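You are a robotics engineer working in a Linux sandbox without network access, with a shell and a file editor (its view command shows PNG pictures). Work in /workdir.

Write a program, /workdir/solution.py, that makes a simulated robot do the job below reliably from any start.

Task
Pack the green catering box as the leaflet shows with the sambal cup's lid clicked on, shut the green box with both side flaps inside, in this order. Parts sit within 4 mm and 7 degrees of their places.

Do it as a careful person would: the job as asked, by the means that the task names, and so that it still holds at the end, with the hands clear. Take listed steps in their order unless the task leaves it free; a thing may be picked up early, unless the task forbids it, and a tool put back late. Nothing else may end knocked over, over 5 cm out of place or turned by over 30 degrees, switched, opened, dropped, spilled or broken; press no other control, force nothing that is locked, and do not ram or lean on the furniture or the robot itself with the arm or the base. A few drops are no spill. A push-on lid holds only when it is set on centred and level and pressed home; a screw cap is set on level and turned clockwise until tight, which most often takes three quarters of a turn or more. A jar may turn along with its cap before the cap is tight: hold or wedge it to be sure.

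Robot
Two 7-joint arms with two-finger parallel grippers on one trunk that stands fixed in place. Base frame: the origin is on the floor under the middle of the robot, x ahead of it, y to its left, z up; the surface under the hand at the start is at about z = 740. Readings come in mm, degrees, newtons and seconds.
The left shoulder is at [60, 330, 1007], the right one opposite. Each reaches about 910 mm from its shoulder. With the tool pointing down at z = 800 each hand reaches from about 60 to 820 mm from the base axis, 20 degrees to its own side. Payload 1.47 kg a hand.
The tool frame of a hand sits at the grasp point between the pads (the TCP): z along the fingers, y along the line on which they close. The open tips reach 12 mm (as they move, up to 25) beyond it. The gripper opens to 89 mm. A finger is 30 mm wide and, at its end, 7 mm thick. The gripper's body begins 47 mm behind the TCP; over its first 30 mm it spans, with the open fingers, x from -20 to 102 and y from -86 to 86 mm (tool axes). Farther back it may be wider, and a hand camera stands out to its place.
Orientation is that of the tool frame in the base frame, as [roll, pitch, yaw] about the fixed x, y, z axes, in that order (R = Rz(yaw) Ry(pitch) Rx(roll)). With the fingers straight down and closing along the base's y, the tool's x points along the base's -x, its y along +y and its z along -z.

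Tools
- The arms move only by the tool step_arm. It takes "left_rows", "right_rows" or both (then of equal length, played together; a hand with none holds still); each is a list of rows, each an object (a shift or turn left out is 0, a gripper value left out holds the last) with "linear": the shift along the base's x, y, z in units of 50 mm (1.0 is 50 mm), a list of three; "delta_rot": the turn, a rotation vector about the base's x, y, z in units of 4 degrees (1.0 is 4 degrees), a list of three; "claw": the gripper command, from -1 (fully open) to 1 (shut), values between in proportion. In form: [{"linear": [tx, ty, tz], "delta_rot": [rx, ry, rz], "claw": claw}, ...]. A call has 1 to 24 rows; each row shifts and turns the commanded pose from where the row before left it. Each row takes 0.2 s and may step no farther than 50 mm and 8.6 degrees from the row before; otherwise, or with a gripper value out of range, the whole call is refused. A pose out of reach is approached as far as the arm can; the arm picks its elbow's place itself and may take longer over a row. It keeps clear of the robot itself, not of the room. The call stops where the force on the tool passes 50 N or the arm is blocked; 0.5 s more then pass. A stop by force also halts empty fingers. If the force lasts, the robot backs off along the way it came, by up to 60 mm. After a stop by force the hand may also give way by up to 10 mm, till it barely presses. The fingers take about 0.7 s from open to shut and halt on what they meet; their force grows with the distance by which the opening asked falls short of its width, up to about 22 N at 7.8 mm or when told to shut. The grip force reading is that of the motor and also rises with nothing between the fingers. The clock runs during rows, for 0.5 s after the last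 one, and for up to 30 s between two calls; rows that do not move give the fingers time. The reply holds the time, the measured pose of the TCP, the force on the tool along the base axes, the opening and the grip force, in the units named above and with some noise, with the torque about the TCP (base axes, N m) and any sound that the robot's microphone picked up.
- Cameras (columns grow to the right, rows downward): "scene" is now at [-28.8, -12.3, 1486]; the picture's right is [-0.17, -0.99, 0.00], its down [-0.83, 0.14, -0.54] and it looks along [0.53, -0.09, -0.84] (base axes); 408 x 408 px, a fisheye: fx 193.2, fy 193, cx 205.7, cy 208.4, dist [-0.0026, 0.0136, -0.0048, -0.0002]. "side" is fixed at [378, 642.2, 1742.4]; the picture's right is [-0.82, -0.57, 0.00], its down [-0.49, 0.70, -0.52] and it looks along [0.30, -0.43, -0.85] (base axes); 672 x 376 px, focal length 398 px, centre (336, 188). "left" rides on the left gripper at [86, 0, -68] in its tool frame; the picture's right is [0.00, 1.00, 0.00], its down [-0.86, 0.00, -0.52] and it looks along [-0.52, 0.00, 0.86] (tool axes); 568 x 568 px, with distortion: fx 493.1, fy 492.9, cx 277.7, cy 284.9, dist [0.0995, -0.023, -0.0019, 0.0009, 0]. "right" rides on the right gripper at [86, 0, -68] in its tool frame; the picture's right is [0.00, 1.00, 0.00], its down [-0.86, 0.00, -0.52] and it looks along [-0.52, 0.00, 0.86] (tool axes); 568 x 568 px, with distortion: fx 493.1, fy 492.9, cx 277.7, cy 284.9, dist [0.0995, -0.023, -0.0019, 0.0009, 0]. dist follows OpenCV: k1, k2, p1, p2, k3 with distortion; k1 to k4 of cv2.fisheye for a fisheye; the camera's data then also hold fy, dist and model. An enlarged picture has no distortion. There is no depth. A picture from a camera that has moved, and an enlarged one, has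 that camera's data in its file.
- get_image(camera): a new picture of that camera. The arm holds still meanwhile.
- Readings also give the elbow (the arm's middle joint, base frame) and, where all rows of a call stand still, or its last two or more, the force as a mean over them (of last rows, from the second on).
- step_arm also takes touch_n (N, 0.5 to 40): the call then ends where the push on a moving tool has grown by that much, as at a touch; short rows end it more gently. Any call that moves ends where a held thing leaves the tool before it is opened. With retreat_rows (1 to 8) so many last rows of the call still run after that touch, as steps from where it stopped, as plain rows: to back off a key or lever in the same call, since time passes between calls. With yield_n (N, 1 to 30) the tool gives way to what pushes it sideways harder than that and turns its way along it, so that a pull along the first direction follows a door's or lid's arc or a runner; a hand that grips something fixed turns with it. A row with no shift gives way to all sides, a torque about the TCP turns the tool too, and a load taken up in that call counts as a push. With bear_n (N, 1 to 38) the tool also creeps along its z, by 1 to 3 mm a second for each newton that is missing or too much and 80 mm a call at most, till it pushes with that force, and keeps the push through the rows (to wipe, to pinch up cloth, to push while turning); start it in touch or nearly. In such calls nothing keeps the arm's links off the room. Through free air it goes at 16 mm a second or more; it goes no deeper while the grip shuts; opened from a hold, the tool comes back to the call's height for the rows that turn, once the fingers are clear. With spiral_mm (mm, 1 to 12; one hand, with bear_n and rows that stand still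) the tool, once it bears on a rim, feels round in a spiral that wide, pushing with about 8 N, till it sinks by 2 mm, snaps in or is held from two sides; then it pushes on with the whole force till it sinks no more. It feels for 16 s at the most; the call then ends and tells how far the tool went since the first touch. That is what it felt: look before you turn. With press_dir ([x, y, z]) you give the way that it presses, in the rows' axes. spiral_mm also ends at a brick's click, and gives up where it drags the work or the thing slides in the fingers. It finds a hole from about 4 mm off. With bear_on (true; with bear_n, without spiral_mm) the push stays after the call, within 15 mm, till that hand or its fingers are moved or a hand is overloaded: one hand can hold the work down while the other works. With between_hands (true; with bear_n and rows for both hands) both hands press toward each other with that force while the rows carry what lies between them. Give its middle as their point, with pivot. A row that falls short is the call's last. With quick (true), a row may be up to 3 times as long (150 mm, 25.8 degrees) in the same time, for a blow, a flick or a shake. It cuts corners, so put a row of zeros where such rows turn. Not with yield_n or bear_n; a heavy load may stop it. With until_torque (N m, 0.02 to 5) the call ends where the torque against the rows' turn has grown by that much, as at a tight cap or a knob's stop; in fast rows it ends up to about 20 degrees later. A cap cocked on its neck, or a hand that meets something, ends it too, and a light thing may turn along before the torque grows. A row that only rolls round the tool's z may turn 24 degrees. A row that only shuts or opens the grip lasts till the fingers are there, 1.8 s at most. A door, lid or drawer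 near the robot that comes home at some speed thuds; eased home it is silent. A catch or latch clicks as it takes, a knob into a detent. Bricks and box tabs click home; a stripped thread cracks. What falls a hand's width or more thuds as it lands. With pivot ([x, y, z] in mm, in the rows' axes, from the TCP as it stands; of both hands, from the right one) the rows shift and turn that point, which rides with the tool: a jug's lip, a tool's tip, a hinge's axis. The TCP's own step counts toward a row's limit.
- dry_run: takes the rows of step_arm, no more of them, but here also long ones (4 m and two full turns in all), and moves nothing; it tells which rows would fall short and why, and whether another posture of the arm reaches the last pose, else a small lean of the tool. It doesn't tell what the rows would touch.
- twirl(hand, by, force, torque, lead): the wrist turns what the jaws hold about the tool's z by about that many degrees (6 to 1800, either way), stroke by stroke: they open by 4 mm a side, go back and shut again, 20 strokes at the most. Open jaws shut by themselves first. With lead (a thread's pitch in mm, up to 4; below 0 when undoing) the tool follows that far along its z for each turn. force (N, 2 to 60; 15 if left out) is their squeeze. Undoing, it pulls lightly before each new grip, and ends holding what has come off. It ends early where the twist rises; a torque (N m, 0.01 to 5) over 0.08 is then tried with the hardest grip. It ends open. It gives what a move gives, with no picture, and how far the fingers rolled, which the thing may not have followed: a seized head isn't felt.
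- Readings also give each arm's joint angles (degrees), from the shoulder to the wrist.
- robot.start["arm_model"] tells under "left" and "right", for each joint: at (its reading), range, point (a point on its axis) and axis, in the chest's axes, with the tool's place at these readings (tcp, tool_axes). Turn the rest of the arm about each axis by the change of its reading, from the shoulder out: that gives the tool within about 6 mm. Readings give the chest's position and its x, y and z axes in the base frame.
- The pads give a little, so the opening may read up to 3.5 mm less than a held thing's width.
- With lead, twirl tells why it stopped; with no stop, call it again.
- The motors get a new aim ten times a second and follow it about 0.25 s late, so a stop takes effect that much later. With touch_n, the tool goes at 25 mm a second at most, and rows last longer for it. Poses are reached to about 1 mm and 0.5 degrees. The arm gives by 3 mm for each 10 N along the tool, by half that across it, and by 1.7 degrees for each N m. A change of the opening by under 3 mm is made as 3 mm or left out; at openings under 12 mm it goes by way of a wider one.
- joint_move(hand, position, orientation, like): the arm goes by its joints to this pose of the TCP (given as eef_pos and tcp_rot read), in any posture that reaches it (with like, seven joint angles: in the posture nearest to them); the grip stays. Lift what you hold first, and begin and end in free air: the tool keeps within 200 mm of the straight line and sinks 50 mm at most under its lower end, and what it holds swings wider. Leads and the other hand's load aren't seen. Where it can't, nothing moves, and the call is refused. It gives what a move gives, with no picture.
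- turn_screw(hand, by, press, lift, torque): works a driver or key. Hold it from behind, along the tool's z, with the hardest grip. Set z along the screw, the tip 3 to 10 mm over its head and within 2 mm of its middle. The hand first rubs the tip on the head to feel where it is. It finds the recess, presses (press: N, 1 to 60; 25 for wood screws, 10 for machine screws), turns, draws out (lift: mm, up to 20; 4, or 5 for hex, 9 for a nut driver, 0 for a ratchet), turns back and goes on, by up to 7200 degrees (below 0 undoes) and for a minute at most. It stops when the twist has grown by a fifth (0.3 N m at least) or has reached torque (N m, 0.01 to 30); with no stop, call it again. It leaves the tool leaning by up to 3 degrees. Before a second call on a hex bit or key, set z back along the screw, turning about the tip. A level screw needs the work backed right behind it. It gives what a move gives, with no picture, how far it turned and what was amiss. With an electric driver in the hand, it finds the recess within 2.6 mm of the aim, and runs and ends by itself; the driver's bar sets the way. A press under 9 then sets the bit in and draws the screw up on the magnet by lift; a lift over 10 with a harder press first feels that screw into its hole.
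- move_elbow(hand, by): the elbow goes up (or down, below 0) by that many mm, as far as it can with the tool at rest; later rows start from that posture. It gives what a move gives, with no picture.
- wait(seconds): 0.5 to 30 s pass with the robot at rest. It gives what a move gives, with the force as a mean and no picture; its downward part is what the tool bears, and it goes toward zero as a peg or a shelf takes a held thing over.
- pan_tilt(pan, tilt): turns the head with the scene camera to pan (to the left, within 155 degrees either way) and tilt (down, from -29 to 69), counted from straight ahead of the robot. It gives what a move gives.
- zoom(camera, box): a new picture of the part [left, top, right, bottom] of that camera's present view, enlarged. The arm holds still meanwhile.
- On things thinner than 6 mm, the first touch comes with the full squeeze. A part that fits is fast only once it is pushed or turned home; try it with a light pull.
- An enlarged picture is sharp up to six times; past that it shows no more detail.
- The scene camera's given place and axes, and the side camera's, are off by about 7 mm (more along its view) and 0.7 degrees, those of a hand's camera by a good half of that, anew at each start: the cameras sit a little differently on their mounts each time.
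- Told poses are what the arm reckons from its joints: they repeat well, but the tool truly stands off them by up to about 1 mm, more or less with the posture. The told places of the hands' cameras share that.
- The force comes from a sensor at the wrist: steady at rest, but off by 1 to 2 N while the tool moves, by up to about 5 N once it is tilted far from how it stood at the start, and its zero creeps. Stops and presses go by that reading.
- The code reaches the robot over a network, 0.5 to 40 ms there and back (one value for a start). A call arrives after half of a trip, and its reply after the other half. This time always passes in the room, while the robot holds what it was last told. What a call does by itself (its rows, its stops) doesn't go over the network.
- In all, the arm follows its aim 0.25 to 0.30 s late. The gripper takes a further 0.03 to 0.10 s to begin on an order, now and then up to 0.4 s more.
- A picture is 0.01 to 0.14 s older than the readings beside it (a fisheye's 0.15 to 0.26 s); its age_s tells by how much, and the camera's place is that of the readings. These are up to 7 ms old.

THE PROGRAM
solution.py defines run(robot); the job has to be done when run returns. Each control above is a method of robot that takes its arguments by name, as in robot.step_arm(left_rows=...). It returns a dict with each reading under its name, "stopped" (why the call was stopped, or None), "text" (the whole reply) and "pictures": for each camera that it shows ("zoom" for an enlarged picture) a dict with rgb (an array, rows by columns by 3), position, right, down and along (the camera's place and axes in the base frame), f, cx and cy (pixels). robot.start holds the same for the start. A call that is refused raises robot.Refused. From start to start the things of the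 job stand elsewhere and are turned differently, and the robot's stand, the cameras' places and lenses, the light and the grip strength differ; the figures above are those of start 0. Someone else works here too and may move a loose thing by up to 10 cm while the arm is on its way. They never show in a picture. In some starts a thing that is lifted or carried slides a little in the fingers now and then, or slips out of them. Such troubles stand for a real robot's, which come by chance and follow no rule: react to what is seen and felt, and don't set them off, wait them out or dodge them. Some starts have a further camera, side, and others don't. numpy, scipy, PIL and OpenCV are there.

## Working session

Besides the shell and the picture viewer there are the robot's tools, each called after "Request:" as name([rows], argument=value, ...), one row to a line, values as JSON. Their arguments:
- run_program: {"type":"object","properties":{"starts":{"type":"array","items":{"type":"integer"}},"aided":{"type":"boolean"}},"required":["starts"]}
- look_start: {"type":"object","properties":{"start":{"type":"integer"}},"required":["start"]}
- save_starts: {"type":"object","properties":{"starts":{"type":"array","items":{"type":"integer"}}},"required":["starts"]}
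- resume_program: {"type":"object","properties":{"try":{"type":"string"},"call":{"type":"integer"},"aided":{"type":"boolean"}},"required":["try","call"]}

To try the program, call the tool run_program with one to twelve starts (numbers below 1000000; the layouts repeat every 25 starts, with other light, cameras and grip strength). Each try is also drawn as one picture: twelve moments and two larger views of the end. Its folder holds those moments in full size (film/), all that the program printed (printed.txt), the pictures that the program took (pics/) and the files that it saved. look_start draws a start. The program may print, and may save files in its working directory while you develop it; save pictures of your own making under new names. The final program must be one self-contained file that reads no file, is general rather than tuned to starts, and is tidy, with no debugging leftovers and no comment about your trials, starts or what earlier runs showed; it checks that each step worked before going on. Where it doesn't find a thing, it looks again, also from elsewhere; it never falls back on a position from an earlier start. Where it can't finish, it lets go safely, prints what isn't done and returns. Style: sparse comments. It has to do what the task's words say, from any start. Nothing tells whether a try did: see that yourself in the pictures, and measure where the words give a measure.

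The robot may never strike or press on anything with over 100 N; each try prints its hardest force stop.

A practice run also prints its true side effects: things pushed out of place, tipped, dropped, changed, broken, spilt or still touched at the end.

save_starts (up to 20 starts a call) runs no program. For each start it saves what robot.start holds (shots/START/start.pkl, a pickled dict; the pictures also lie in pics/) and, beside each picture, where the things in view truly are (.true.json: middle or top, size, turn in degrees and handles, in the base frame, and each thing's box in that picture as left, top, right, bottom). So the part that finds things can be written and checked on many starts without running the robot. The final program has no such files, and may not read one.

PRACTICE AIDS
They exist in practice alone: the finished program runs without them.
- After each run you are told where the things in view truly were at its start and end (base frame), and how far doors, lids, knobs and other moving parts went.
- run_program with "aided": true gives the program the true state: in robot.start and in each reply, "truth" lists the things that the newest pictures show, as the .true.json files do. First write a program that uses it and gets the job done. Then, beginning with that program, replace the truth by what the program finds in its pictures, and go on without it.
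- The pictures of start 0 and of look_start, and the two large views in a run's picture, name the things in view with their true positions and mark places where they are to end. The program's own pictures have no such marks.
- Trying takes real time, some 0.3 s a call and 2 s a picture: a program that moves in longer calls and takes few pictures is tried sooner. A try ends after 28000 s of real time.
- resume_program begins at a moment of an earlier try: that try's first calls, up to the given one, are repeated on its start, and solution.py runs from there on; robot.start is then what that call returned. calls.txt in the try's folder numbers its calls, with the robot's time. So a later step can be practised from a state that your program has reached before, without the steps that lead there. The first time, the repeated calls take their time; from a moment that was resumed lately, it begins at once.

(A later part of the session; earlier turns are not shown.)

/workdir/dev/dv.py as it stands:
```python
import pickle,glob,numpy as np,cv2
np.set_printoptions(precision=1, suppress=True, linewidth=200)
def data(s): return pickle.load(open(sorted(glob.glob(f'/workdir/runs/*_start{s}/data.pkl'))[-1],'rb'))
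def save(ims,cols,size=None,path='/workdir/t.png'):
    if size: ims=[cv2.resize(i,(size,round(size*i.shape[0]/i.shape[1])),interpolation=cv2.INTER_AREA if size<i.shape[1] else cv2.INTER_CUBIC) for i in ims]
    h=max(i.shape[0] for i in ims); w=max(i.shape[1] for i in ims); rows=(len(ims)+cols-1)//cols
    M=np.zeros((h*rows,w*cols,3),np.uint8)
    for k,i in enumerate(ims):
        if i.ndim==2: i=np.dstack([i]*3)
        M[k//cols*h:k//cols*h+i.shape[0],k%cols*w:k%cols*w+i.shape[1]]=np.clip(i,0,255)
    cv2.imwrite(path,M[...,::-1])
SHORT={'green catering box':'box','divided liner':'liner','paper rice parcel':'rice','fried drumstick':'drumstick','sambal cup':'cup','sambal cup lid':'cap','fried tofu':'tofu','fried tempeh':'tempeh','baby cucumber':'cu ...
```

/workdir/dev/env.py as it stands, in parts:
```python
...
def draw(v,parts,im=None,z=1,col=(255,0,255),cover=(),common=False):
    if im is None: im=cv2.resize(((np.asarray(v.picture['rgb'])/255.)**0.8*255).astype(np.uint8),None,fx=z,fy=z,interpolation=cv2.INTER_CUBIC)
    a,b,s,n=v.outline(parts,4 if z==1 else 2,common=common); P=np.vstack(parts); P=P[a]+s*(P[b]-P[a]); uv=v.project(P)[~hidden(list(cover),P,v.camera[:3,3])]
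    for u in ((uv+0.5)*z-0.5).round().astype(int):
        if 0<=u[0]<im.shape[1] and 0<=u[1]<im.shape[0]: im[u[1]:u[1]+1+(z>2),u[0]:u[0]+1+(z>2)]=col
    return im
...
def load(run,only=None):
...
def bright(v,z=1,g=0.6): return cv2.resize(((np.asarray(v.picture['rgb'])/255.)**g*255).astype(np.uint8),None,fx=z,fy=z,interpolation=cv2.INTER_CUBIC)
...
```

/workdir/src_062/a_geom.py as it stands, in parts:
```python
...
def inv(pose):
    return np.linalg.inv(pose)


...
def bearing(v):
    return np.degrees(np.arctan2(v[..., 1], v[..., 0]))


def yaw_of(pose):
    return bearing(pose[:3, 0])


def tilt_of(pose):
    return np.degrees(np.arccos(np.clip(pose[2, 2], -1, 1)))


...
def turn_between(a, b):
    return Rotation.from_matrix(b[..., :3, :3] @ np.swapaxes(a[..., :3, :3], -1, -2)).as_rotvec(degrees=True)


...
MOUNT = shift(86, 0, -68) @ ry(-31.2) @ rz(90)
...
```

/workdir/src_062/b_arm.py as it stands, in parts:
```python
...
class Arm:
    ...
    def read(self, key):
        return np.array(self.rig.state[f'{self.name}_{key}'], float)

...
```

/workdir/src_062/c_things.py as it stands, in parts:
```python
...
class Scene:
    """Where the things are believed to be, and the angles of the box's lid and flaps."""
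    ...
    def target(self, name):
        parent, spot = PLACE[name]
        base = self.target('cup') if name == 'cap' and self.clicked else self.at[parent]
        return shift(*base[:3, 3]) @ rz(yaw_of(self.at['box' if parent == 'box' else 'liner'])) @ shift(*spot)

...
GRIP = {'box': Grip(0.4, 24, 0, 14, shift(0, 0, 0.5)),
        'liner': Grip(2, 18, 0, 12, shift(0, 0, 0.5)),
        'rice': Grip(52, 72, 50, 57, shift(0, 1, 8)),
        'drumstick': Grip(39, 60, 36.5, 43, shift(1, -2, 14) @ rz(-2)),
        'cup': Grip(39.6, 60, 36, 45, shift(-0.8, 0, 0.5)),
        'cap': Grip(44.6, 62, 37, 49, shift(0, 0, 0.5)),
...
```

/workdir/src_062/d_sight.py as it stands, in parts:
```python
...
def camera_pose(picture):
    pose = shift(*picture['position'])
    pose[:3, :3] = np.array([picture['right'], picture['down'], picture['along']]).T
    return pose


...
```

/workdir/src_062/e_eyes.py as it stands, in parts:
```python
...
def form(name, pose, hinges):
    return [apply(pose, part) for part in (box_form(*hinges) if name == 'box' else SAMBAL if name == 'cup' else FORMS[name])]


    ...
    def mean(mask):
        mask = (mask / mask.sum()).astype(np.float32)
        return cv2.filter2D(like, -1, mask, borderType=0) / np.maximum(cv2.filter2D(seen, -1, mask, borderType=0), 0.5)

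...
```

```bash
cd /workdir; cat dev/env.py | head -60; grep -n "mounts\|ALL\|RESULT" runs/062_start101/log.txt | cut -c1-210; cat src/e_eyes.py
```

```text
import sys,time; sys.path.insert(0,'/workdir/dev')
from dv import *
import os
exec(''.join(open(f'/workdir/src/{n}').read() for n in sorted(os.listdir('/workdir/src')) if n.endswith('.py')))
np.set_printoptions(precision=1, suppress=True, linewidth=200)
STARTS=(0,1,2,4,5,8,10,14,15,17,18)
class FakeRobot:
    def __init__(s,start): s.start=start
def setup(k):
    d=data(k); rig=Rig(FakeRobot(d['start'])); views={}
    for s in d['shots']:
        arm=getattr(rig,s['hand']); rig.state[arm.name+'_grip_width']=s['width']
        v=views[SHORT.get(s['tag'],s['tag']),s['hand'][0]]=View(arm,s['pic']); v.near=[]
    T={SHORT[n]:shift(*t['centre'][:2],t['foot_top_z'][0])@rz(t['yaw']) for n,t in d['truth'].items() if n in SHORT}
    return rig,views,T
def balance(rig,V):
    for a in rig.arms:
        px=np.concatenate([v.raw[:350:4,::4].reshape(-1,3) for key,v in V.items() if v.arm is a and key[0].startswith('sur')])+1
        a.grey=(np.median(px/px[:,1:2],0)*np.median(px[:,1])).astype(np.float32)
def draw(v,parts,im=None,z=1,col=(255,0,255),cover=(),common=False):
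    if im is None: im=cv2.resize(((np.asarray(v.picture['rgb'])/255.)**0.8*255).astype(np.uint8),None,fx=z,fy=z,interpolation=cv2.INTER_CUBIC)
    a,b,s,n=v.outline(parts,4 if z==1 else 2,common=common); P=np.vstack(parts); P=P[a]+s*(P[b]-P[a]); uv=v.project(P)[~hidden(list(cover),P,v.camera[:3,3])]
    for u in ((uv+0.5)*z-0.5).round().astype(int):
        if 0<=u[0]<im.shape[1] and 0<=u[1]<im.shape[0]: im[u[1]:u[1]+1+(z>2),u[0]:u[0]+1+(z>2)]=col
    return im
def crop(v,P,half,im,z):
    u=(v.project(P)*z).astype(int); h=half*z; im=np.pad(im,((h,h),(h,h),(0,0))); u=np.clip(u,0,568*z-1); return im[u[1]:u[1]+2*h,u[0]:u[0]+2*h]
def calibrated(k):
    rig,V,T=setup(k); balance(rig,V); f=f'/workdir/data/cal{k}.npy'
    if os.path.exists(f): x=np.load(f)
    else:
        sc=Scene(); sc.at=T; ft=[]; terms=[]
        for key,v in V.items():
            i=0 if v.arm is rig.left else 6
            def cam(x,v=v,i=i): return nudged(v.tool@v.arm.told_mount,x[i:i+6])
            terms.append((v,'box',v.fingers(),lambda x,cam=cam:(cam(x),[apply(T['box']@shift(x[12],x[13],0)@rz(x[14]),p) for p in box_form(105+x[15],[0,0])])))
            terms.append((v,'liner',v.fingers()+sc.blocks('liner'),lambda x,cam=cam:(cam(x),[apply(T['liner']@shift(x[16],x[17],0)@rz(x[18]),FORMS['liner'][0])])))
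            if key[0].startswith('sur'): ft.append((v,'fingers',carried(v.tool,[finger_blocks(v.width)[i] for i in (1,6)]),lambda x,v=v,cam=cam:(cam(x),[apply(v.tool,p) for p in pad_form(v.width)])))
        x,q,n=adjust(ft,np.zeros(12),[3,3,5,.3,.3,.3]*2,[45,30,15,6,3,3])
        x,q,n=adjust(terms+ft,np.r_[x,np.zeros(7)],[5,5,8,1,1,1]*2+[3,3,1,2]+[3,3,1],[10,6,3,3]); np.save(f,x)
    rig.left.mount=nudged(rig.left.told_mount,x[:6]); rig.right.mount=nudged(rig.right.told_mount,x[6:12])
    return rig,V,T
SH={v:k for k,v in SHORT.items()}
def load(run,only=None):
    import glob,pickle
    d=pickle.load(open(glob.glob(f'/workdir/runs/*{run}/shots.pkl')[-1] if '_' in run else sorted(glob.glob(f'/workdir/runs/*_start{run}/shots.pkl'))[-1],'rb'))
    rig=Rig(FakeRobot(d['start'])); V=[]
    for s in d['shots']:
        if only is not None and len(V) not in only: V.append(None); continue
        arm=getattr(rig,s['hand']); rig.state[arm.name+'_grip_width']=s['width']; arm.load=s['load'] and Load(s['load'][0],s['load'][1],Scene().shape(s['load'][0]),None,None); s['pic']['rgb']=cv2.imdecode(s['pic']['rgb'],1)
        v=View(arm,s['pic']); v.near=s.get('near',[]); v.s=s; v.index=len(V); arm.mount=s['mount']; arm.grey=s['grey']; V.append(v)
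        v.T={n:shift(*t['centre'][:2],t['foot_top_z'][0])@rz(t['yaw']) for n,t in s['truth'].items() if n in SH}
    return rig,V
def bright(v,z=1,g=0.6): return cv2.resize(((np.asarray(v.picture['rgb'])/255.)**g*255).astype(np.uint8),None,fx=z,fy=z,interpolation=cv2.INTER_CUBIC)
def loadpics(run,state,names,width=88.9):
    import json,pickle,glob
    st=pickle.load(open(state,'rb')); rig=Rig(FakeRobot(st['start'])); V={}
    for a,(m,t,g) in zip(rig.arms,st['mounts']): a.mount,a.told_mount,a.grey=m,t,g
    for n in names:
        f=glob.glob(f'/workdir/runs/{run}/pics/{n:03d}_*.json')[0]; p=json.load(open(f)); p['rgb']=cv2.imread(f[:-4]+'png')[...,::-1]
3:[18 22]   mounts [ 0.9  1.9  1.5  2.1 -1.  -3.2] [-2.   6.1 -1.6  2.6 -0.9 -0.2] 
14:[18 22]   mounts [ 1.1  1.3  1.7  2.7 -4.6 -2.8] [-2.6  6.7 -1.8 -0.1  2.6 -1.3] 
17:[18 22]   mounts [ 1.1  1.3  1.6  2.9 -4.3 -3. ] [-2.7  6.8 -1.9 -0.7  2.9 -1.6] err [ 0.2  0.3 -0.5] 0.3
57:[60 95]   mounts [ 1.5  1.2  1.7  4.  -5.4 -1.8] [-2.2  6.7 -1.8  1.7  2.5 -0.8] err [-0.9 -0.5 -0.5] 0.6
98:[115 177]   ALL line[ 1.   1.  -0.5]1
99:[115 177]   RESULT line[ 1.   1.  -0.5]1 believed [0.4 0.6] l[35,-14,3,144,-38,29,66] r[-6,-18,0,103,13,96,85]
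130:[150 227]   ALL line[ 1.   0.  -0.5]0 drum[ 0.5 -0.9 -0.5]0
131:[150 227]   RESULT drum[ 0.5 -0.9 -0.5]0 believed [0.5 0.9] l[35,-14,4,144,-38,29,67] r[-6,-18,0,103,13,96,85]
172:[207 307]   ALL line[ 1.   0.  -0.5]0 drum[ 0.5 -0.9 -0.5]0 rice[ 1.5 -1.6 -1.5]1
173:[207 307]   RESULT rice[ 1.5 -1.6 -1.5]1 believed [0.8 0. ] l[34,-14,4,144,-38,29,67] r[-6,-18,0,103,13,96,85]
201:[249 362]   ALL line[ 1.   0.  -0.5]0 drum[ 0.5 -0.9 -0.5]0 rice[ 1.5 -1.6 -1.5]1 cup[ 2.1 -1.5 -1.5]
202:[249 362]   RESULT cup[ 2.1 -1.5 -1.5] believed [1.1 0. ] l[36,-14,3,144,-38,29,67] r[-6,-18,0,103,13,96,85]
245:[325 470]   ALL line[ 1.   0.  -0.5]0 drum[-0.5 -1.  -0.5]0 rice[ 0.5 -1.7 -1.5]1 cup[ 0.  -0.5 -1.5] cap[ 0.  -0.5 -0.5]
246:[325 470]   RESULT cap[ 0.  -0.5 -0.5] believed [0.4 0. ] l[35,-14,4,144,-37,29,67] r[-6,-18,0,103,13,96,86]
294:[400 576]   ALL line[ 1.  -1.  -0.5]0 drum[-0.4 -2.  -0.5]0 rice[ 0.5 -1.7 -1.5]1 cup[ 0.  -0.5 -1.5] cap[ 0.  -0.5 -0.5] tofu[-0.9 -1.3 -1. ]1
295:[400 576]   RESULT tofu[-0.9 -1.3 -1. ]1 believed [0.7 0.5] l[35,-14,4,144,-37,29,67] r[-6,-18,0,103,13,96,86]
475:[697 1114]   ALL line[-4.   0.9 -0.5]0 drum[-2.5  1.  -0.5]0 rice[-2.5  0.3 -1.5]0 cup[-4.   0.4 -1.5] cap[-4.   0.4 -0.5] tofu[-3.  -0.3 -1. ]1 temp[-2.4  1.2  8.5]2
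476:[697 1114]   RESULT temp[-2.4  1.2  8.5]2 believed [7.9 2.5] l[-6,-17,0,102,13,96,86] r[36,3,14,127,-38,30,66]
564:[860 1372]   ALL line[-5.   1.9 -0.5]0 drum[-3.5  1.  -0.5]0 rice[-1.5 -0.7 -1.5]1 cup[-4.  -0.6 -1.5] cap[-4.  -0.6 -0.5] tofu[-4.   0.7 -1. ]2 temp[-3.4  2.2  8.5]2 cucu[-2.7  0.8 -1. ]0
565:[860 1372]   RESULT cucu[-2.7  0.8 -1. ]0 believed [2.6 0.3] l[-6,-17,0,102,13,96,85] r[35,2,15,127,-38,30,65]


# ---------------------------------------------------------------- finding the things

CELL = 3.0
GRID = np.stack(np.meshgrid(np.arange(255, 920, CELL), np.arange(-590, 600, CELL), indexing='ij'), -1)


def form(name, pose, hinges):
    return [apply(pose, part) for part in (box_form(*hinges) if name == 'box' else SAMBAL if name == 'cup' else FORMS[name])]


def plan_view(views, height, cover):
    """What each view shows of a level plane: the cells that it sees, and their colours."""
    points = np.c_[GRID.reshape(-1, 2), np.full(GRID.size // 2, height)]
    layers = []
    for view in views:
        pixels = view.project(points)
        cells = np.nonzero(view.framed(pixels))[0]
        cells = cells[~hidden(view.fingers() + cover, points[cells], view.camera[:3, 3])]
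        if len(cells):
            layers.append((cells, view.colour(np.resize(pixels[cells], (len(cells) // 500 + 1, 500, 2))).reshape(-1, 3)[:len(cells)]))
    return layers


def candidates(name, half, layers, allowed, contents=()):
    """Where a thing's colours fill its footprint but not the ground round it: (score, x, y, yaw)."""
    like, seen, light = np.zeros((3, *GRID.shape[:2]), np.float32)
    for cells, colours in layers:
        like.flat[cells] += np.max([likeness(tone, colours) for tone in (name, *contents)], 0)
        light.flat[cells] = np.minimum(colours[:, 1], np.where(seen.flat[cells], light.flat[cells], np.inf))
        seen.flat[cells] += 1
    like, seen = like / np.maximum(seen, 1), np.minimum(seen, 1)
    if name in PALE:  # the steel dishes have this hue too, but are not light from every side
        around = cv2.GaussianBlur(light, (0, 0), 30 / CELL) / (cv2.GaussianBlur(seen, (0, 0), 30 / CELL) + 1e-6)
        like *= np.clip((light / (around + 1e-6) - 1) / 0.12, 0, 1)
    span = CELL * np.arange(-(norm(half) + 25) // CELL, (norm(half) + 25) // CELL + 2)
    patch = np.stack(np.meshgrid(span, span, indexing='ij'), -1)

    def mean(mask):
        mask = (mask / mask.sum()).astype(np.float32)
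        return cv2.filter2D(like, -1, mask, borderType=0) / np.maximum(cv2.filter2D(seen, -1, mask, borderType=0), 0.5)

    yaws = [0] if name in ROUND else np.arange(0, 180, 10)
    scores = []
    for yaw in yaws:
        beyond = norm(patch) - half[0] if name in ROUND else (np.abs(patch @ rz(yaw)[:2, :2]) - half).max(-1)
        scores.append(mean(beyond < -3) - mean((beyond > 5) & (beyond < 20)))
    best, turn = np.max(scores, 0) * allowed, np.argmax(scores, 0)
    found = []
    while len(found) < 4 and best.max() > 0.1:
        cell = np.unravel_index(best.argmax(), best.shape)
        found.append((best[cell], *GRID[cell], yaws[turn[cell]]))
        best[norm(GRID - GRID[cell]) < max(25, 0.6 * half.min())] = 0
    return found


# How far a fit may stray from its guess, along and about three axes.
UPRIGHT = (30, 30, 0.01, 0.01, 0.01, 20)
ANY_LEVEL = (30, 30, 2, 0.01, 0.01, 20)
NEARBY = (3, 3, 0.01, 0.01, 0.01, 1)
ANY_WAY = (10, 10, 10, 18, 18, 12)
BETWEEN_PADS = (6, 0.5, 3, 0.3, 5, 0.5)
ALONG_PADS = (3, 0.5, 0.01, 0.01, 0.01, 0.01)

Fit = collections.namedtuple('Fit', 'agreement shown pose hinges')
NO_FIT = Fit(0.0, 0.0, None, None)


class Eyes:
    def __init__(self, rig, scene):
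        self.rig, self.scene = rig, scene

    def snap(self, arm):
        return View(arm, self.rig.call('get_image', camera=arm.name)['pictures'][arm.name])

    def cover(self, name, view):
        load = carried(view.tool @ view.load.pose, view.load.shape) if view.load and view.load.name != name else []
        return view.fingers() + view.near + load + self.scene.blocks(name)

    def balance(self, views):
        for arm in self.rig.arms:
            pixels = np.concatenate([v.raw[:350:4, ::4].reshape(-1, 3) for v in views if v.arm is arm]) + 1
            arm.grey = (np.median(pixels / pixels[:, 1:2], 0) * np.median(pixels[:, 1])).astype(np.float32)

    def calibrate(self, views, sightings):
        """Finds how the cameras sit on the hands, from the fingers and from things seen from several sides."""
        def camera(view, values):
            return nudged(view.tool @ view.arm.told_mount, values[3 - 3 * view.arm.side:])

        def pads(view):
            return lambda values: (camera(view, values), [apply(view.tool, part) for part in pad_form(view.width)])

        def placed(name, values):
            x, y, yaw = values[13 + 3 * list(sightings).index(name):][:3]
            return self.scene.at[name] @ shift(x, y) @ rz(yaw)

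        def thing(view, name):
            return lambda values: (camera(view, values), form(name, placed(name, values), self.scene.hinges + (values[12], 0, 0)))

        terms = [(view, 'fingers', carried(view.tool, finger_blocks(view.width)[1::5]), pads(view)) for view in views]
        terms += [(view, name, self.cover(name, view), thing(view, name)) for name in sightings
                  for view in sightings[name] if view.framed(view.project(self.scene.at[name][:3, 3]), -60)]
        start = np.zeros(13 + 3 * len(sightings))
        for arm in self.rig.arms:
            offset = inv(arm.told_mount) @ arm.mount
            start[3 - 3 * arm.side:][:6] = *offset[:3, 3], *turn_between(np.eye(4), offset)
        if sightings:
            values = adjust(terms, start, [4, 4, 6, 0.7, 0.7, 0.7] * 2 + [3] + [4, 4, 2] * len(sightings), (10, 5, 3, 3))[0]
        else:
            values = adjust(terms, start, [3, 3, 5, 0.3, 0.3, 0.3] * 2 + [1], (45, 30, 15, 6, 3, 3))[0]
        for arm in self.rig.arms:
            arm.mount = nudged(arm.told_mount, values[3 - 3 * arm.side:])
        self.scene.at.update({name: placed(name, values) for name in sightings})

    def terms(self, name, view, guess, hinges, motion):
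        """The outlines that a view should show of a thing, when motion(values) has moved it from guess."""
        def model(parts):
            return lambda values: (view.camera, [apply(motion(values) @ guess, part) for part in parts])

        def box(values):
            return view.camera, form('box', motion(values) @ guess, hinges + values[6:])

        cover = self.cover(name, view)
        if not view.framed(view.project(guess[:3, 3]), -250):
            return []
        if name == 'liner':
            boxed = 'box' in self.scene.at and apart(guess, self.scene.at['box']) < 30
            walls = wall_form(apply(inv(guess), view.camera[:3, 3]))
            return [(view, name, cover, model([FORMS[name][0][1::2]] if boxed else FORMS[name])),
                    (view, 'walls', cover + carried(guess, solid(name)[1:]), model(walls))]
        if name == 'cup':
            facing = unit(apply(inv(guess), view.camera[:3, 3]) - (0, 0, 15))[2]
            parts = [(name, SAMBAL, facing > 0.3), ('plastic', [BASE], facing < -0.3),
                     ('plastic', FORMS[name], facing < 0.3 or tilt_of(guess) > 40)]
            return [(view, tone, cover, model(part)) for tone, part, shown in parts if shown]
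        return [(view, name, cover, box if name == 'box' else model(FORMS[name]))]

    def fit(self, name, views, guess, spread=UPRIGHT, reaches=(12, 5, 3, 3), axes=np.eye(4), riders=(), hinges=None):
        """The pose near guess that suits the views best. Riders move along with the thing and count with it."""
        frame, hinges = shift(*(middle(name, guess) - axes[:3, 3])) @ axes, self.scene.hinges if hinges is None else hinges

        def motion(values):
            return nudged(frame, values) @ inv(frame)

        group = {name: guess, **{rider: self.scene.at[rider] for rider in riders}}
        terms = [term for view in views for thing, pose in group.items()
                 for term in self.terms(thing, view, pose, hinges, motion)]
        if name == 'box':
            spread, reaches = [*spread, 6, 5, 5], (24, *reaches)
        values, agreement, shown = adjust(terms, np.zeros(len(spread)), spread, reaches)
        return Fit(agreement, shown, motion(values) @ guess, hinges + values[6:] if name == 'box' else None)

    def fit_box(self, views, guess):
        """As fit, but the lid and the flaps may have turned a long way."""
        folds = self.scene.hinges * (1, *[max(self.scene.hinges[1:]) > 20] * 2)
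        best = self.fit('box', views, guess, hinges=folds)
        for hinge, angles in enumerate([range(0, 137, 8), (0, 26, SPRUNG), (0, 26, SPRUNG)]):
            if hinge == 0 or folds[1:].any() and best.hinges[0] > ALMOST_IN:
                starts = [np.where(np.arange(3) == hinge, angle, best.hinges if hinge else folds) for angle in angles]
                best = max(best, *(self.fit('box', views, guess, hinges=start) for start in starts), key=lambda fit: fit.agreement)
        return best

    def search(self, name, views, rests=(np.eye(4),), floor=TABLE, allowed=True):
        """Where the views show a thing, lying in one of these ways; the plainest first."""
        fits, big = [NO_FIT], name in ('box', 'liner')
        for rest in rests:
            size = np.abs(rest[:3, :3]).round() @ SIZE[name]
            tone = 'plastic' if name == 'cup' and tilt_of(rest) > 40 else name
            layers = plan_view(views, floor + (55 if name == 'box' else min(20, size[2])), self.scene.blocks(name, *ORDER))
            for score, x, y, yaw in candidates(tone, size[:2] / 2, layers, allowed, self.scene.contents() * (name == 'box')):
                for turn in (0, 180) if big or name == 'drumstick' or tone != name else (-12, 12) if name == 'rice' else (0,):
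                    guess = shift(x, y, floor) @ rz(yaw + turn) @ shift(*-middle(name, rest)[:2]) @ rest
                    guess = guess if big else laid(name, guess, floor + 4 * (name in FOODS))
                    fit = self.fit(name, views, guess, ANY_LEVEL if name in self.scene.at and not big else UPRIGHT,
                                   (40, 25, 12, 5, 3) if name == 'box' else (16, 8, 4, 3))
                    plain = min(1, score / (0.45 if big or name in self.scene.fallen else 0.7)) * min(1, fit.shown / 0.6)
                    fits.append(fit._replace(agreement=fit.agreement * plain))
        return sorted(fits, key=lambda fit: -fit.agreement)

    def judge(self, name, views, pose):
        """How well a pose suits the views, each of which may be off by a little."""
        fits = [self.fit(name, [view], pose, (2, 2, 2, 0.01, 0.01, 0.5), (5, 3, 3)) for view in views]
        return sum(fit.agreement * fit.shown for fit in fits) / max(sum(fit.shown for fit in fits), 1.2)

    def locate(self, name, views, point):
        """How a thing near point lies, be it on its side or propped up on something."""
        rests, near = [np.eye(4)] + LYING.get(name, []), norm(GRID - point[:2]) < 45
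        found = [fit for rest in rests for floor in (TABLE, TABLE + 22)
                 for fit in self.search(name, views, [rest], floor, near)[:2] if fit.pose is not None]
        fits, floors = [NO_FIT], self.scene.floors(name, point)
        for fit in found:
            for resting in (laid(name, fit.pose, floor) for floor in floors):
                if fit.pose[2, 3] < resting[2, 3] + 9:
                    pose = self.fit(name, views, resting).pose
                    fits.append(fit._replace(pose=pose, agreement=self.judge(name, views, pose) + 0.02 * (tilt_of(pose) < 1)))
            spread = np.array(ANY_WAY) * (1, 1, 1, name != 'cucumber' or 1e-3, 1, 1)
            pose = self.fit(name, views, fit.pose, spread, (16, 10, 5, 3, 3), rz(yaw_of(fit.pose))).pose
            aloft = pose[2, 3] - laid(name, pose, max(floors))[2, 3]
            if aloft > 4 or aloft > -8 and norm(turn_between(fit.pose, pose)[:2]) > 10:
                fits.append(fit._replace(pose=pose, agreement=self.judge(name, views, pose) - 0.07))
        return max(fits, key=lambda fit: fit.agreement)

    def hollow_up(self, views, pose):
        """How plainly the views show the inside of the cap, were it to lie upside down."""
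        found = []
        for view in views:
            rings = [apply(self.fit('cap', [view], pose, NEARBY).pose @ shift(z=10) @ ry(180), part) for part in HOLLOW]
            a, b, share, normals = view.outline(rings, 3, common=True)
            spots = np.vstack(rings)[a] + share * (np.vstack(rings)[b] - np.vstack(rings)[a])
            deep = (a >= len(rings[0])) & ~hidden(self.cover('cap', view), spots, view.camera[:3, 3])
            if deep.sum() > 10:
                found.append(np.median(view.edges('cap', view.project(spots[deep]), normals[deep], 2)[0].max(1)))
        return found
```

```bash
cd /workdir; cat > dev/q1.py <<'EOF'
exec(open('/workdir/dev/env.py').read())
run=sys.argv[1]; idx=list(range(*map(int,sys.argv[2].split(':'))))
rig,V=load(run,only=idx); ims=[]
for i in idx:
    v=V[i]; s=v.s; T=v.T; at=s['at']; B=T['box']
    def e(P,n): return (P[:3,3]-T[n][:3,3])[:2]@B[:2,:2]
    out=f"{i} {s['hand']} {s['ctx'][-1]} "+' '.join(f"{n[:4]}{e(at[n],n)}" for n in ('box','liner','tofu','cap') if n in at and n in T)
    if s['load']: out+=f" LOAD{e(v.tool@s['load'][1],s['load'][0])} tcp-load in box {(v.tool[:3,3]-T[s['load'][0]][:3,3])[:2]@B[:2,:2]}"
    print(out)
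    if len(sys.argv)>3:
        im=bright(v,2)
        for n in ('box','liner','tofu','drumstick'):
            if n in at: draw(v,form(n,at[n],s['hinges']),im,2)
        if s['load']: draw(v,form(s['load'][0],v.tool@s['load'][1],None),im,2,(0,255,255))
        ims.append(im[200:1000,170:970])
if ims: cv2.imwrite('t.png',np.hstack(ims[-int(sys.argv[3]):])[...,::-1])
EOF
export OMP_NUM_THREADS=1 OPENBLAS_NUM_THREADS=1; timeout 200 python3 dev/q1.py 062_start101 84:96 2
```

```text
84 right put box[-2.1  1.7] line[-3.7  0.6] tofu[-5.4 -1.8] cap[0.1 1. ] LOAD[-10.2  -1.4] tcp-load in box [-9.6 -1.9]
85 right inspect box[-2.1  1.7] line[-3.7  0.6] tofu[-5.4 -1.8] cap[0.1 1. ]
86 right inspect box[-2.1  1.7] line[-3.7  0.6] tofu[-5.4 -1.8] cap[0.1 1. ]
87 left inspect box[-2.4 -1.5] line[-2.6 -1.5] tofu[2.2 1.7] cap[-5.3 -1.6]
88 left inspect box[-2.4 -1.5] line[-2.6 -1.5] tofu[2.2 1.7] cap[-5.3 -1.6]
89 right take box[-0.7 -1. ] line[-1.3 -1.1] tofu[ 0.1 -0.8] cap[-0.4 -0.5]
90 right take box[-0.7 -1. ] line[-1.3 -1.1] tofu[ 0.1 -0.8] cap[-0.4 -0.5]
91 right take box[-0.7 -1. ] line[-1.3 -1.1] tofu[ 0.1 -0.8] cap[-0.4 -0.5]
92 right bring box[-0.7 -1. ] line[-1.3 -1.1] tofu[ 0.1 -0.8] cap[-0.4 -0.5] LOAD[-2.4  1.3] tcp-load in box [-2.3  1.2]
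93 right bring box[-0.7 -1. ] line[-1.3 -1.1] tofu[ 0.1 -0.8] cap[-0.4 -0.5] LOAD[-3.1  0.8] tcp-load in box [-3.   0.3]
94 right bring box[-2.6  1.2] line[-3.1  1.1] tofu[-1.7  1.5] cap[-2.2  1.7] LOAD[-3.9  1.6] tcp-load in box [-3.2  0.8]
95 right put box[-3.4  0.6] line[-4.   0.5] tofu[-2.6  0.8] cap[-3.   1.1] LOAD[-2.9  1.7] tcp-load in box [-2.1  0.9]
```

View /workdir/t.png

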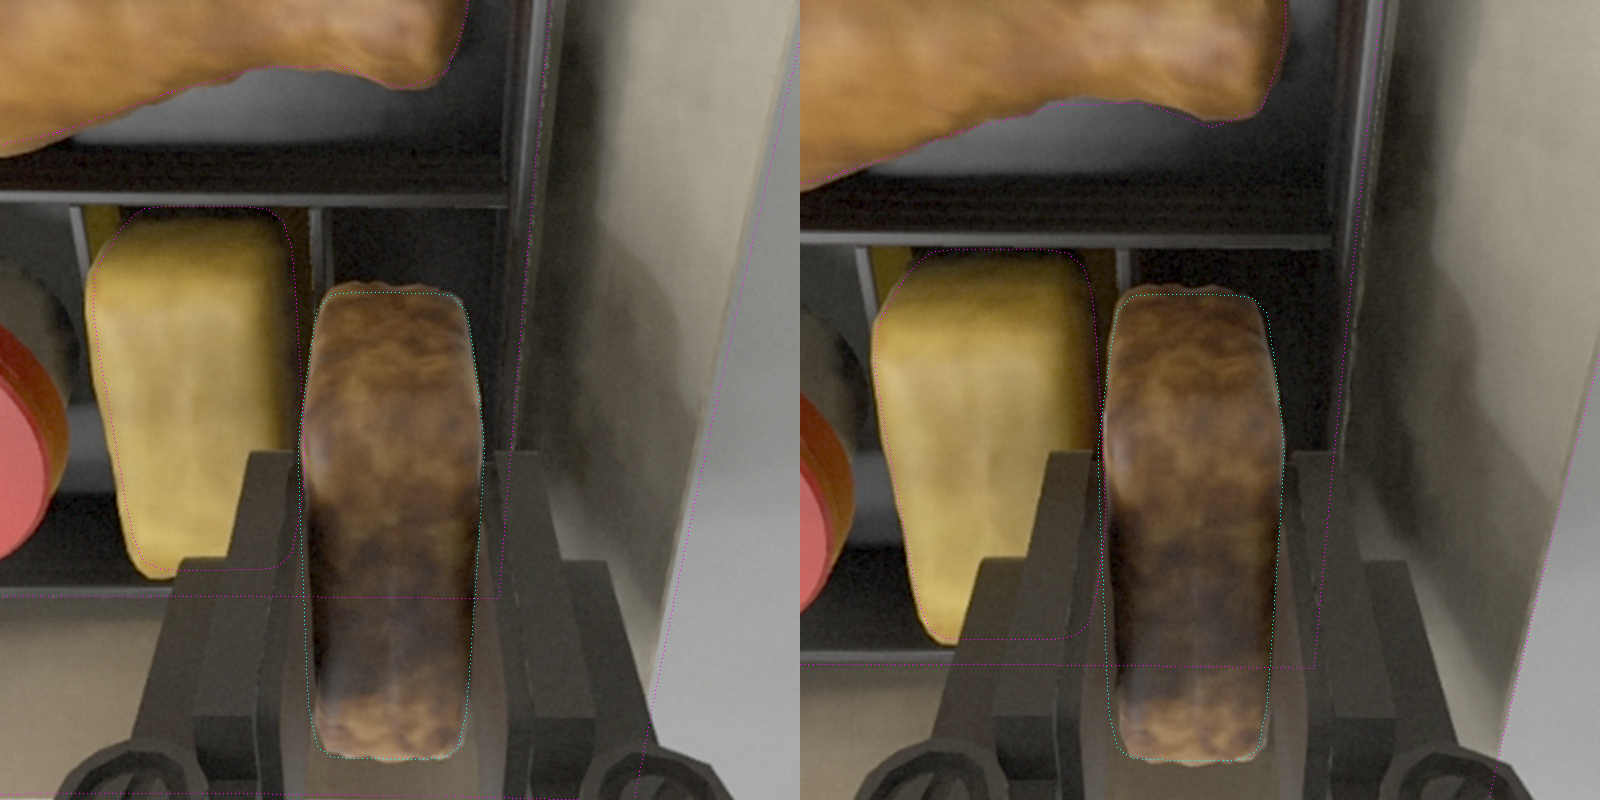

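```bash
cd /workdir; awk '$1>=415 && $1<=428' runs/062_start101/trace.txt | cut -c1-170; cat > /tmp/q.py <<'EOF'
exec(open('/workdir/dev/env.py').read())
rig,V=load('062_start101',only=[93,94,95])
for i in (93,94,95):
    v=V[i]; sc=Scene(); sc.at=v.s['at']; print(i,v.tool[:3,3],(sc.target('tempeh')@GRIP['tempeh'].drop@inv(v.s['load'][1]))[:3,3],{n:(v.s['truth'][n]['centre'],v.s['truth'][n]['yaw']) for n in('tempeh','liner','box')},sc.at['liner'][:3,3],yaw_of(sc.at['liner']))
EOF
export OMP_NUM_THREADS=1 OPENBLAS_NUM_THREADS=1; timeout 200 python3 /tmp/q.py
```

```text
415 pack/bring step_ 20 4.7s r [469.2  -3.8 856.3] [25, 18, 14, 114, -6, 48, 43] w19.6 g5.4 F[-0.6 -0.2 -0.4]
416 pack/bring joint 0 1.1s r [469.1  -3.9 856.4] [38, 17, 1, 114, 0, 48, 39] w19.6 g5.5 F[ 0.  -0.4 -0.5]
418 pack/bring step_ 6 2.0s r [470.6  -1.9 817.9] [38, 22, 1, 115, 0, 43, 39] w19.6 g5.4 F[-0.7 -0.3 -0.5]
420 pack/bring step_ 3 1.6s r [470.5  -1.1 817.6] [38, 22, 1, 115, 0, 43, 39] w19.6 g5.4 F[-0.5 -0.3 -0.5]
421 pack/bring step_ 3 1.1s r [469.5  -1.1 818.4] [38, 22, 1, 115, 0, 44, 39] w19.6 g5.0 F[-0.2 -0.3 -0.4]
422 pack/bring step_ 3 1.2s r [470.4  -1.1 817.3] [38, 22, 1, 115, 0, 43, 39] w19.6 g5.4 F[-0.3 -0.2 -0.4]
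423 put/lower step_ 4 1.6s r [470.5   0.1 804.5] [38, 23, 1, 115, 0, 41, 39] w19.6 g7.2 F[-0.6 -0.2 -0.4]
425 pack/put step_ 1 1.0s r [470.9  -1.  804.7] [38, 23, 1, 115, 0, 41, 39] w23.2 g0.2 F[-0.5 -0.4 -0.1]
426 pack/put wait 0 1.0s
428 pack/put step_ 7 2.1s r [471.2  -0.2 876.5] [37, 16, 1, 112, 0, 51, 39] w23.2 g0.0 F[-0.5 -0.3 -0.2]
93 [469.4  -1.  856.6] [469.   -3.1 797.9] {'tempeh': ([469.0, -4.0, 828.0], -90.0), 'liner': ([496.0, 68.0, 754.0], -91.0), 'box': ([497.0, 69.0, 769.0], -91.0)} [494.9  69.3 741. ] -90.6773462935086
94 [470.8   1.2 817.9] [470.6  -2.  797.9] {'tempeh': ([470.0, -2.0, 789.0], -90.0), 'liner': ([496.0, 68.0, 754.0], -91.0), 'box': ([497.0, 69.0, 769.0], -91.0)} [497.2  71.1 741. ] -90.51680596644586
95 [470.9   3.  804.3] [470.1  -1.1 797.9] {'tempeh': ([470.0, 1.0, 777.0], -90.0), 'liner': ([496.0, 68.0, 754.0], -91.0), 'box': ([497.0, 69.0, 769.0], -91.0)} [496.5  72.  741. ] -90.60455311118116
```

```bash
cd /workdir; grep -n "class View" -A22 src/d_sight.py; grep -n "def camera_pose" -A8 src/*.py; grep -n "^MOUNT" -A2 src/*.py; cat > /tmp/q.py <<'EOF'
exec(open('/workdir/dev/env.py').read())
import glob,pickle
for f in sorted(glob.glob('/workdir/runs/062_*')):
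    st=pickle.load(open(sorted(glob.glob(f+'/state_*'))[0],'rb'))
    print(f[-3:],*[f"{t[:3,3]} {turn_between(MOUNT,t)} |" for m,t,g in st['mounts']], st['start']['right_eef_pos'], st['start']['right_tcp_rot'], st['start']['pictures']['right']['position'])
EOF
export OMP_NUM_THREADS=1 OPENBLAS_NUM_THREADS=1; timeout 200 python3 /tmp/q.py
```

```text
120:class View:
121-    def __init__(self, arm, picture):
122-        self.arm, self.width, self.load, self.picture = arm, arm.width, arm.load, picture
123-        self.near = carried(arm.other.pose, hand_blocks(arm.other.width) + arm.other.burden)
124-        self.raw = cv2.GaussianBlur(np.asarray(picture['rgb'], np.float32), (0, 0), 0.8)
125-        self.tool = camera_pose(picture) @ inv(arm.told_mount)
126-
127-    @property
128-    def camera(self):
129-        return self.tool @ self.arm.mount
130-
131-    def project(self, points, camera=None):
132-        local = apply(inv(self.camera if camera is None else camera), points)
133-        x, y = np.moveaxis(np.clip(local[..., :2] / np.maximum(local[..., 2:], 1), -1.2, 1.2), -1, 0)
134-        p = self.picture
135-        k1, k2, p1, p2, k3 = p.get('dist', np.zeros(5))
136-        r = x * x + y * y
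137-        gain = 1 + r * (k1 + r * (k2 + r * k3))
138-        return np.stack([p['cx'] + p['f'] * (x * gain + 2 * p1 * x * y + p2 * (r + 2 * x * x)),
139-                         p['cy'] + p.get('fy', p['f']) * (y * gain + 2 * p2 * x * y + p1 * (r + 2 * y * y))], -1)
140-
141-    def framed(self, pixels, border=4):
142-        return ((pixels > border) & (pixels < np.array(self.raw.shape[1::-1]) - 1 - border)).all(-1)
src/d_sight.py:98:def camera_pose(picture):
src/d_sight.py-99-    pose = shift(*picture['position'])
src/d_sight.py-100-    pose[:3, :3] = np.array([picture['right'], picture['down'], picture['along']]).T
src/d_sight.py-101-    return pose
src/d_sight.py-102-
src/d_sight.py-103-
src/d_sight.py-104-def likeness(tone, rgb):
src/d_sight.py-105-    """How well colours, white balanced, agree with a tone."""
src/d_sight.py-106-    r, g, b = np.moveaxis(np.log(np.maximum(rgb, 0) + 0.03), -1, 0)
src/a_geom.py:154:MOUNT = shift(86, 0, -68) @ ry(-31.2) @ rz(90)
src/a_geom.py-155-
src/a_geom.py-156-
100 [ 86.6  -0.5 -68.1] [-0.  0.  0.] | [ 87.3   1.3 -66.4] [-0. -0.  0.] | [379.4, -96.4, 1064.4] [180.0, 0.0, -179.9] [ 292.1  -95.3 1130.8]
101 [ 87.   -0.8 -68.2] [-0.1  0.1  0. ] | [ 87.7   1.3 -65.4] [-0.1  0.1 -0.1] | [448.3, -116.0, 1036.0] [-180.0, 0.0, 180.0] [ 360.6 -114.7 1101.4]
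102 [ 86.6   0.4 -68.3] [0.  0.1 0. ] | [ 85.6  -1.1 -66.2] [-0.   0.   0.1] | [387.4, -53.6, 1068.2] [180.0, 0.0, -179.9] [ 301.8  -54.8 1134.4]
103 [ 87.   -0.2 -68. ] [0.1 0.  0. ] | [ 85.9   0.5 -66.6] [0. 0. 0.] | [433.7, -160.4, 996.1] [180.0, 0.0, -179.9] [ 347.8 -160.  1062.7]
104 [ 87.2  -0.4 -67.9] [-0.1  0.   0. ] | [ 86.9   0.7 -66. ] [-0.1 -0.  -0. ] | [402.9, -228.0, 1039.3] [180.0, 0.0, -180.0] [ 316.  -227.3 1105.3]
105 [ 86.6   0.8 -68.1] [0. 0. 0.] | [ 86.3  -1.1 -66.5] [-0. -0.  0.] | [435.6, -155.7, 1006.7] [-180.0, 0.0, -179.9] [ 349.3 -157.  1073.2]
106 [ 86.8   0.4 -68. ] [ 0.  -0.1 -0.1] | [ 85.7  -0.6 -66.6] [ 0.1 -0.  -0. ] | [418.2, -197.7, 1013.6] [-180.0, 0.0, -179.9] [ 332.5 -198.4 1080.2]
107 [ 86.6   0.4 -68. ] [-0.  0. -0.] | [ 86.4  -0.8 -66.7] [-0. -0. -0.] | [445.9, -123.5, 1035.0] [-180.0, -0.1, 180.0] [ 359.6 -124.3 1101.9]
108 [ 86.    0.3 -68. ] [-0.   0.   0.1] | [ 87.1  -1.5 -66.2] [-0.   0.  -0.1] | [420.3, -193.4, 1036.4] [-180.0, 0.0, 180.0] [ 333.2 -194.9 1102.6]
109 [ 86.2  -0.3 -68.1] [-0.1  0.1  0. ] | [ 87.8   0.2 -66.5] [-0.1  0.1 -0. ] | [420.7, -193.1, 1071.0] [-180.0, 0.1, -180.0] [ 332.8 -192.9 1137.3]
```

```bash
cd /workdir; cat > dev/q2.py <<'EOF'
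exec(open('/workdir/dev/env.py').read())
import glob,pickle,re
for run in sys.argv[1:]:
    f=glob.glob(f'/workdir/runs/{run}')[0]; d=pickle.load(open(f+'/shots.pkl','rb')); last={}; pos={}
    for l in open(f+'/trace.txt'):
        n=int(l.split()[0])
        for h,p in re.findall(r' ([lr]) \[([^\]]*)\] \[',l): pos[n,h]=np.array(p.split(),float)
    rows={'l':[],'r':[]}
    for i,s in enumerate(d['shots']):
        h=s['hand'][0]
        if (s['call']-1,h) in pos:
            T=camera_pose(s['pic'])@inv(MOUNT); e=T[:3,3]-pos[s['call']-1,h]
            rows[h].append((i,e,e@T[:3,:3],T[:3,3],bearing(T[:3,0]),tilt_of(T)))
    for h in 'lr':
        E=np.array([r[1] for r in rows[h]]); F=np.array([r[2] for r in rows[h]])
        print(run,h,len(E),'base',E.mean(0),E.std(0),'tool',F.mean(0),F.std(0))
    if len(sys.argv)==2:
        for r in rows['r'][:40]: print(r[0],r[1],r[2],r[3].round(),round(r[4]),round(r[5]))
EOF
export OMP_NUM_THREADS=1 OPENBLAS_NUM_THREADS=1; timeout 200 python3 dev/q2.py 062_start101;  timeout 200 python3 dev/q2.py 062_start100 062_start102 062_start107 062_start108
```

```text
062_start101 l 98 base [-0.2 -0.6  0.4] [0.4 0.4 0.3] tool [ 0.7  0.4 -0. ] [0.4 0.3 0.3]
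062_start101 r 93 base [ 1.3  2.4 -1.6] [0.9 1.1 0.7] tool [ 1.5 -0.9  2.8] [0.8 0.8 0.6]
1 [ 2.1  2.  -1.5] [ 0.8 -2.   2.4] [ 633. -279. 1133.] 0 146
3 [ 2.   1.7 -0.9] [ 0.9 -1.7  2. ] [ 472. -279. 1119.] 0 137
5 [ 2.4  1.7 -2. ] [ 1.  -1.7  3. ] [ 384. -249. 1136.] 0 149
7 [ 2.1  2.2 -1.4] [ 1.4 -1.1  2.8] [ 657.  -28. 1110.] 25 144
17 [ 1.6  0.5 -1.9] [ 0.1 -1.2  2.2] [ 466.   89. 1044.] -28 149
18 [ 1.9  2.8 -1.5] [ 2.  -0.8  3. ] [ 472.   47. 1044.] 42 149
19 [-0.8  3.5 -1.7] [2.2 0.6 3.3] [ 512.   38. 1044.] 113 149
66 [ 1.9  3.  -1.7] [ 2.1 -0.8  3.2] [ 482. -192.  940.] 45 149
67 [ 1.8  1.5 -2.7] [ 1.8 -1.4  2.7] [ 511. -167.  834.] 2 179
68 [ 2.2  1.5 -2.8] [ 2.2 -1.6  2.8] [ 511. -166.  763.] -1 180
69 [ 1.9  2.7 -2.7] [ 3.  -1.4  2.7] [471.  72. 835.] 29 179
70 [ 1.8  2.6 -2.7] [ 2.8 -1.4  2.7] [471.  74. 811.] 30 180
71 [ 1.8  2.3 -2.8] [ 2.7 -1.1  2.8] [472.  74. 790.] 30 180
73 [ 0.7  3.8 -0.7] [ 1.8 -0.7  3.4] [443. -14. 921.] 69 129
74 [ 2.1  2.2 -1.5] [ 1.4 -1.6  2.6] [442.  66. 944.] 14 149
77 [ 1.9  1.8 -1.7] [ 0.9 -1.6  2.6] [ 623. -260.  954.] 7 149
78 [ 1.8  0.8 -2.5] [ 1.2 -1.5  2.5] [ 661. -257.  849.] -28 180
79 [ 1.7  0.7 -2.8] [ 1.2 -1.4  2.8] [ 661. -255.  781.] -27 180
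80 [ 1.6  0.8 -2.6] [ 1.1 -1.4  2.6] [ 661. -255.  849.] -27 180
81 [ 2.2  1.5 -2.6] [ 2.2 -1.6  2.5] [471.  29. 849.] -1 180
82 [ 2.3  1.6 -2.6] [ 2.3 -1.6  2.6] [473.  31. 811.] -1 180
83 [ 1.9  1.6 -2.7] [ 1.9 -1.6  2.7] [473.  32. 798.] 0 180
85 [ 0.7  3.4 -1. ] [ 1.3 -0.6  3.3] [443. -15. 921.] 69 129
86 [ 2.2  2.1 -1.8] [ 1.3 -1.5  2.9] [443.  65. 944.] 14 149
89 [ 2.2  1.6 -1.4] [ 1.2 -1.5  2.3] [ 598. -316.  956.] 1 149
90 [ 1.9  0.9 -2.7] [ 1.5 -1.4  2.7] [ 637. -315.  853.] -18 180
91 [ 1.8  0.7 -2.3] [ 1.5 -1.2  2.3] [ 638. -315.  786.] -18 180
92 [ 1.6  1.2 -2.4] [ 1.2 -1.6  2.5] [ 637. -315.  854.] -18 179
93 [ 2.1  1.4 -2.5] [ 2.  -1.4  2.5] [471.  -3. 854.] 0 180
94 [ 2.   1.6 -2.7] [ 2.  -1.6  2.7] [473.  -0. 815.] 0 180
95 [ 2.2  1.4 -2.9] [ 2.2 -1.4  2.9] [473.   2. 802.] 0 180
97 [ 0.5  3.3 -0.8] [ 1.4 -0.7  3.1] [444. -15. 921.] 69 128
98 [ 2.1  2.1 -1.6] [ 1.3 -1.5  2.7] [443.  66. 944.] 14 148
99 [ 0.4  3.4 -0.7] [1.3 0.4 3.2] [ 465. -167. 1026.] 89 124
100 [ 1.8  3.  -1.6] [ 2.  -1.2  3. ] [ 440.  -22. 1071.] 39 149
101 [ 0.7  0.1 -0.6] [-0.5 -0.7  0.4] [424.  98. 859.] -67 114
102 [ 0.   3.5 -0.6] [ 1.1 -0.1  3.3] [ 466. -114.  868.] 88 118
103 [-0.6  3.3 -0.4] [0.9 1.  3.1] [ 537. -135.  900.] 118 114
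104 [ 1.1  3.1 -1.8] [ 1.8 -0.4  3.2] [453. -40. 906.] 63 149
105 [ 0.3  3.8 -2. ] [ 2.2 -0.   3.7] [ 397. -125. 1071.] 85 149
062_start100 l 82 base [ 0.2 -0.9  0.3] [0.4 0.4 0.3] tool [1.  0.2 0.1] [0.4 0.4 0.3]
062_start100 r 59 base [-0.2  1.4 -1.5] [0.4 0.4 0.3] tool [ 0.1 -0.8  1.7] [0.8 0.4 0.4]
062_start102 l 75 base [0.1 0.2 0.2] [0.4 0.4 0.3] tool [ 0.4 -0.2 -0. ] [0.4 0.4 0.2]
062_start102 r 70 base [ 1.2 -0.5 -1.4] [0.4 0.4 0.3] tool [0.2 0.7 1.4] [1.1 0.3 0.6]
062_start107 l 56 base [0.6 0.3 0.2] [0.5 0.4 0.3] tool [ 0.6 -0.3  0.1] [0.4 0.3 0.3]
062_start107 r 63 base [ 0.5 -0.5 -1.1] [0.4 0.4 0.3] tool [0.1 0.5 1.1] [0.6 0.4 0.4]
062_start108 l 34 base [1.2 0.1 0.4] [0.3 0.4 0.3] tool [ 1.1 -0.5  0.2] [0.5 0.4 0.3]
062_start108 r 157 base [-0.4 -1.  -1.6] [0.4 0.4 0.3] tool [-0.8  0.4  1.3] [0.5 0.9 0.6]
```

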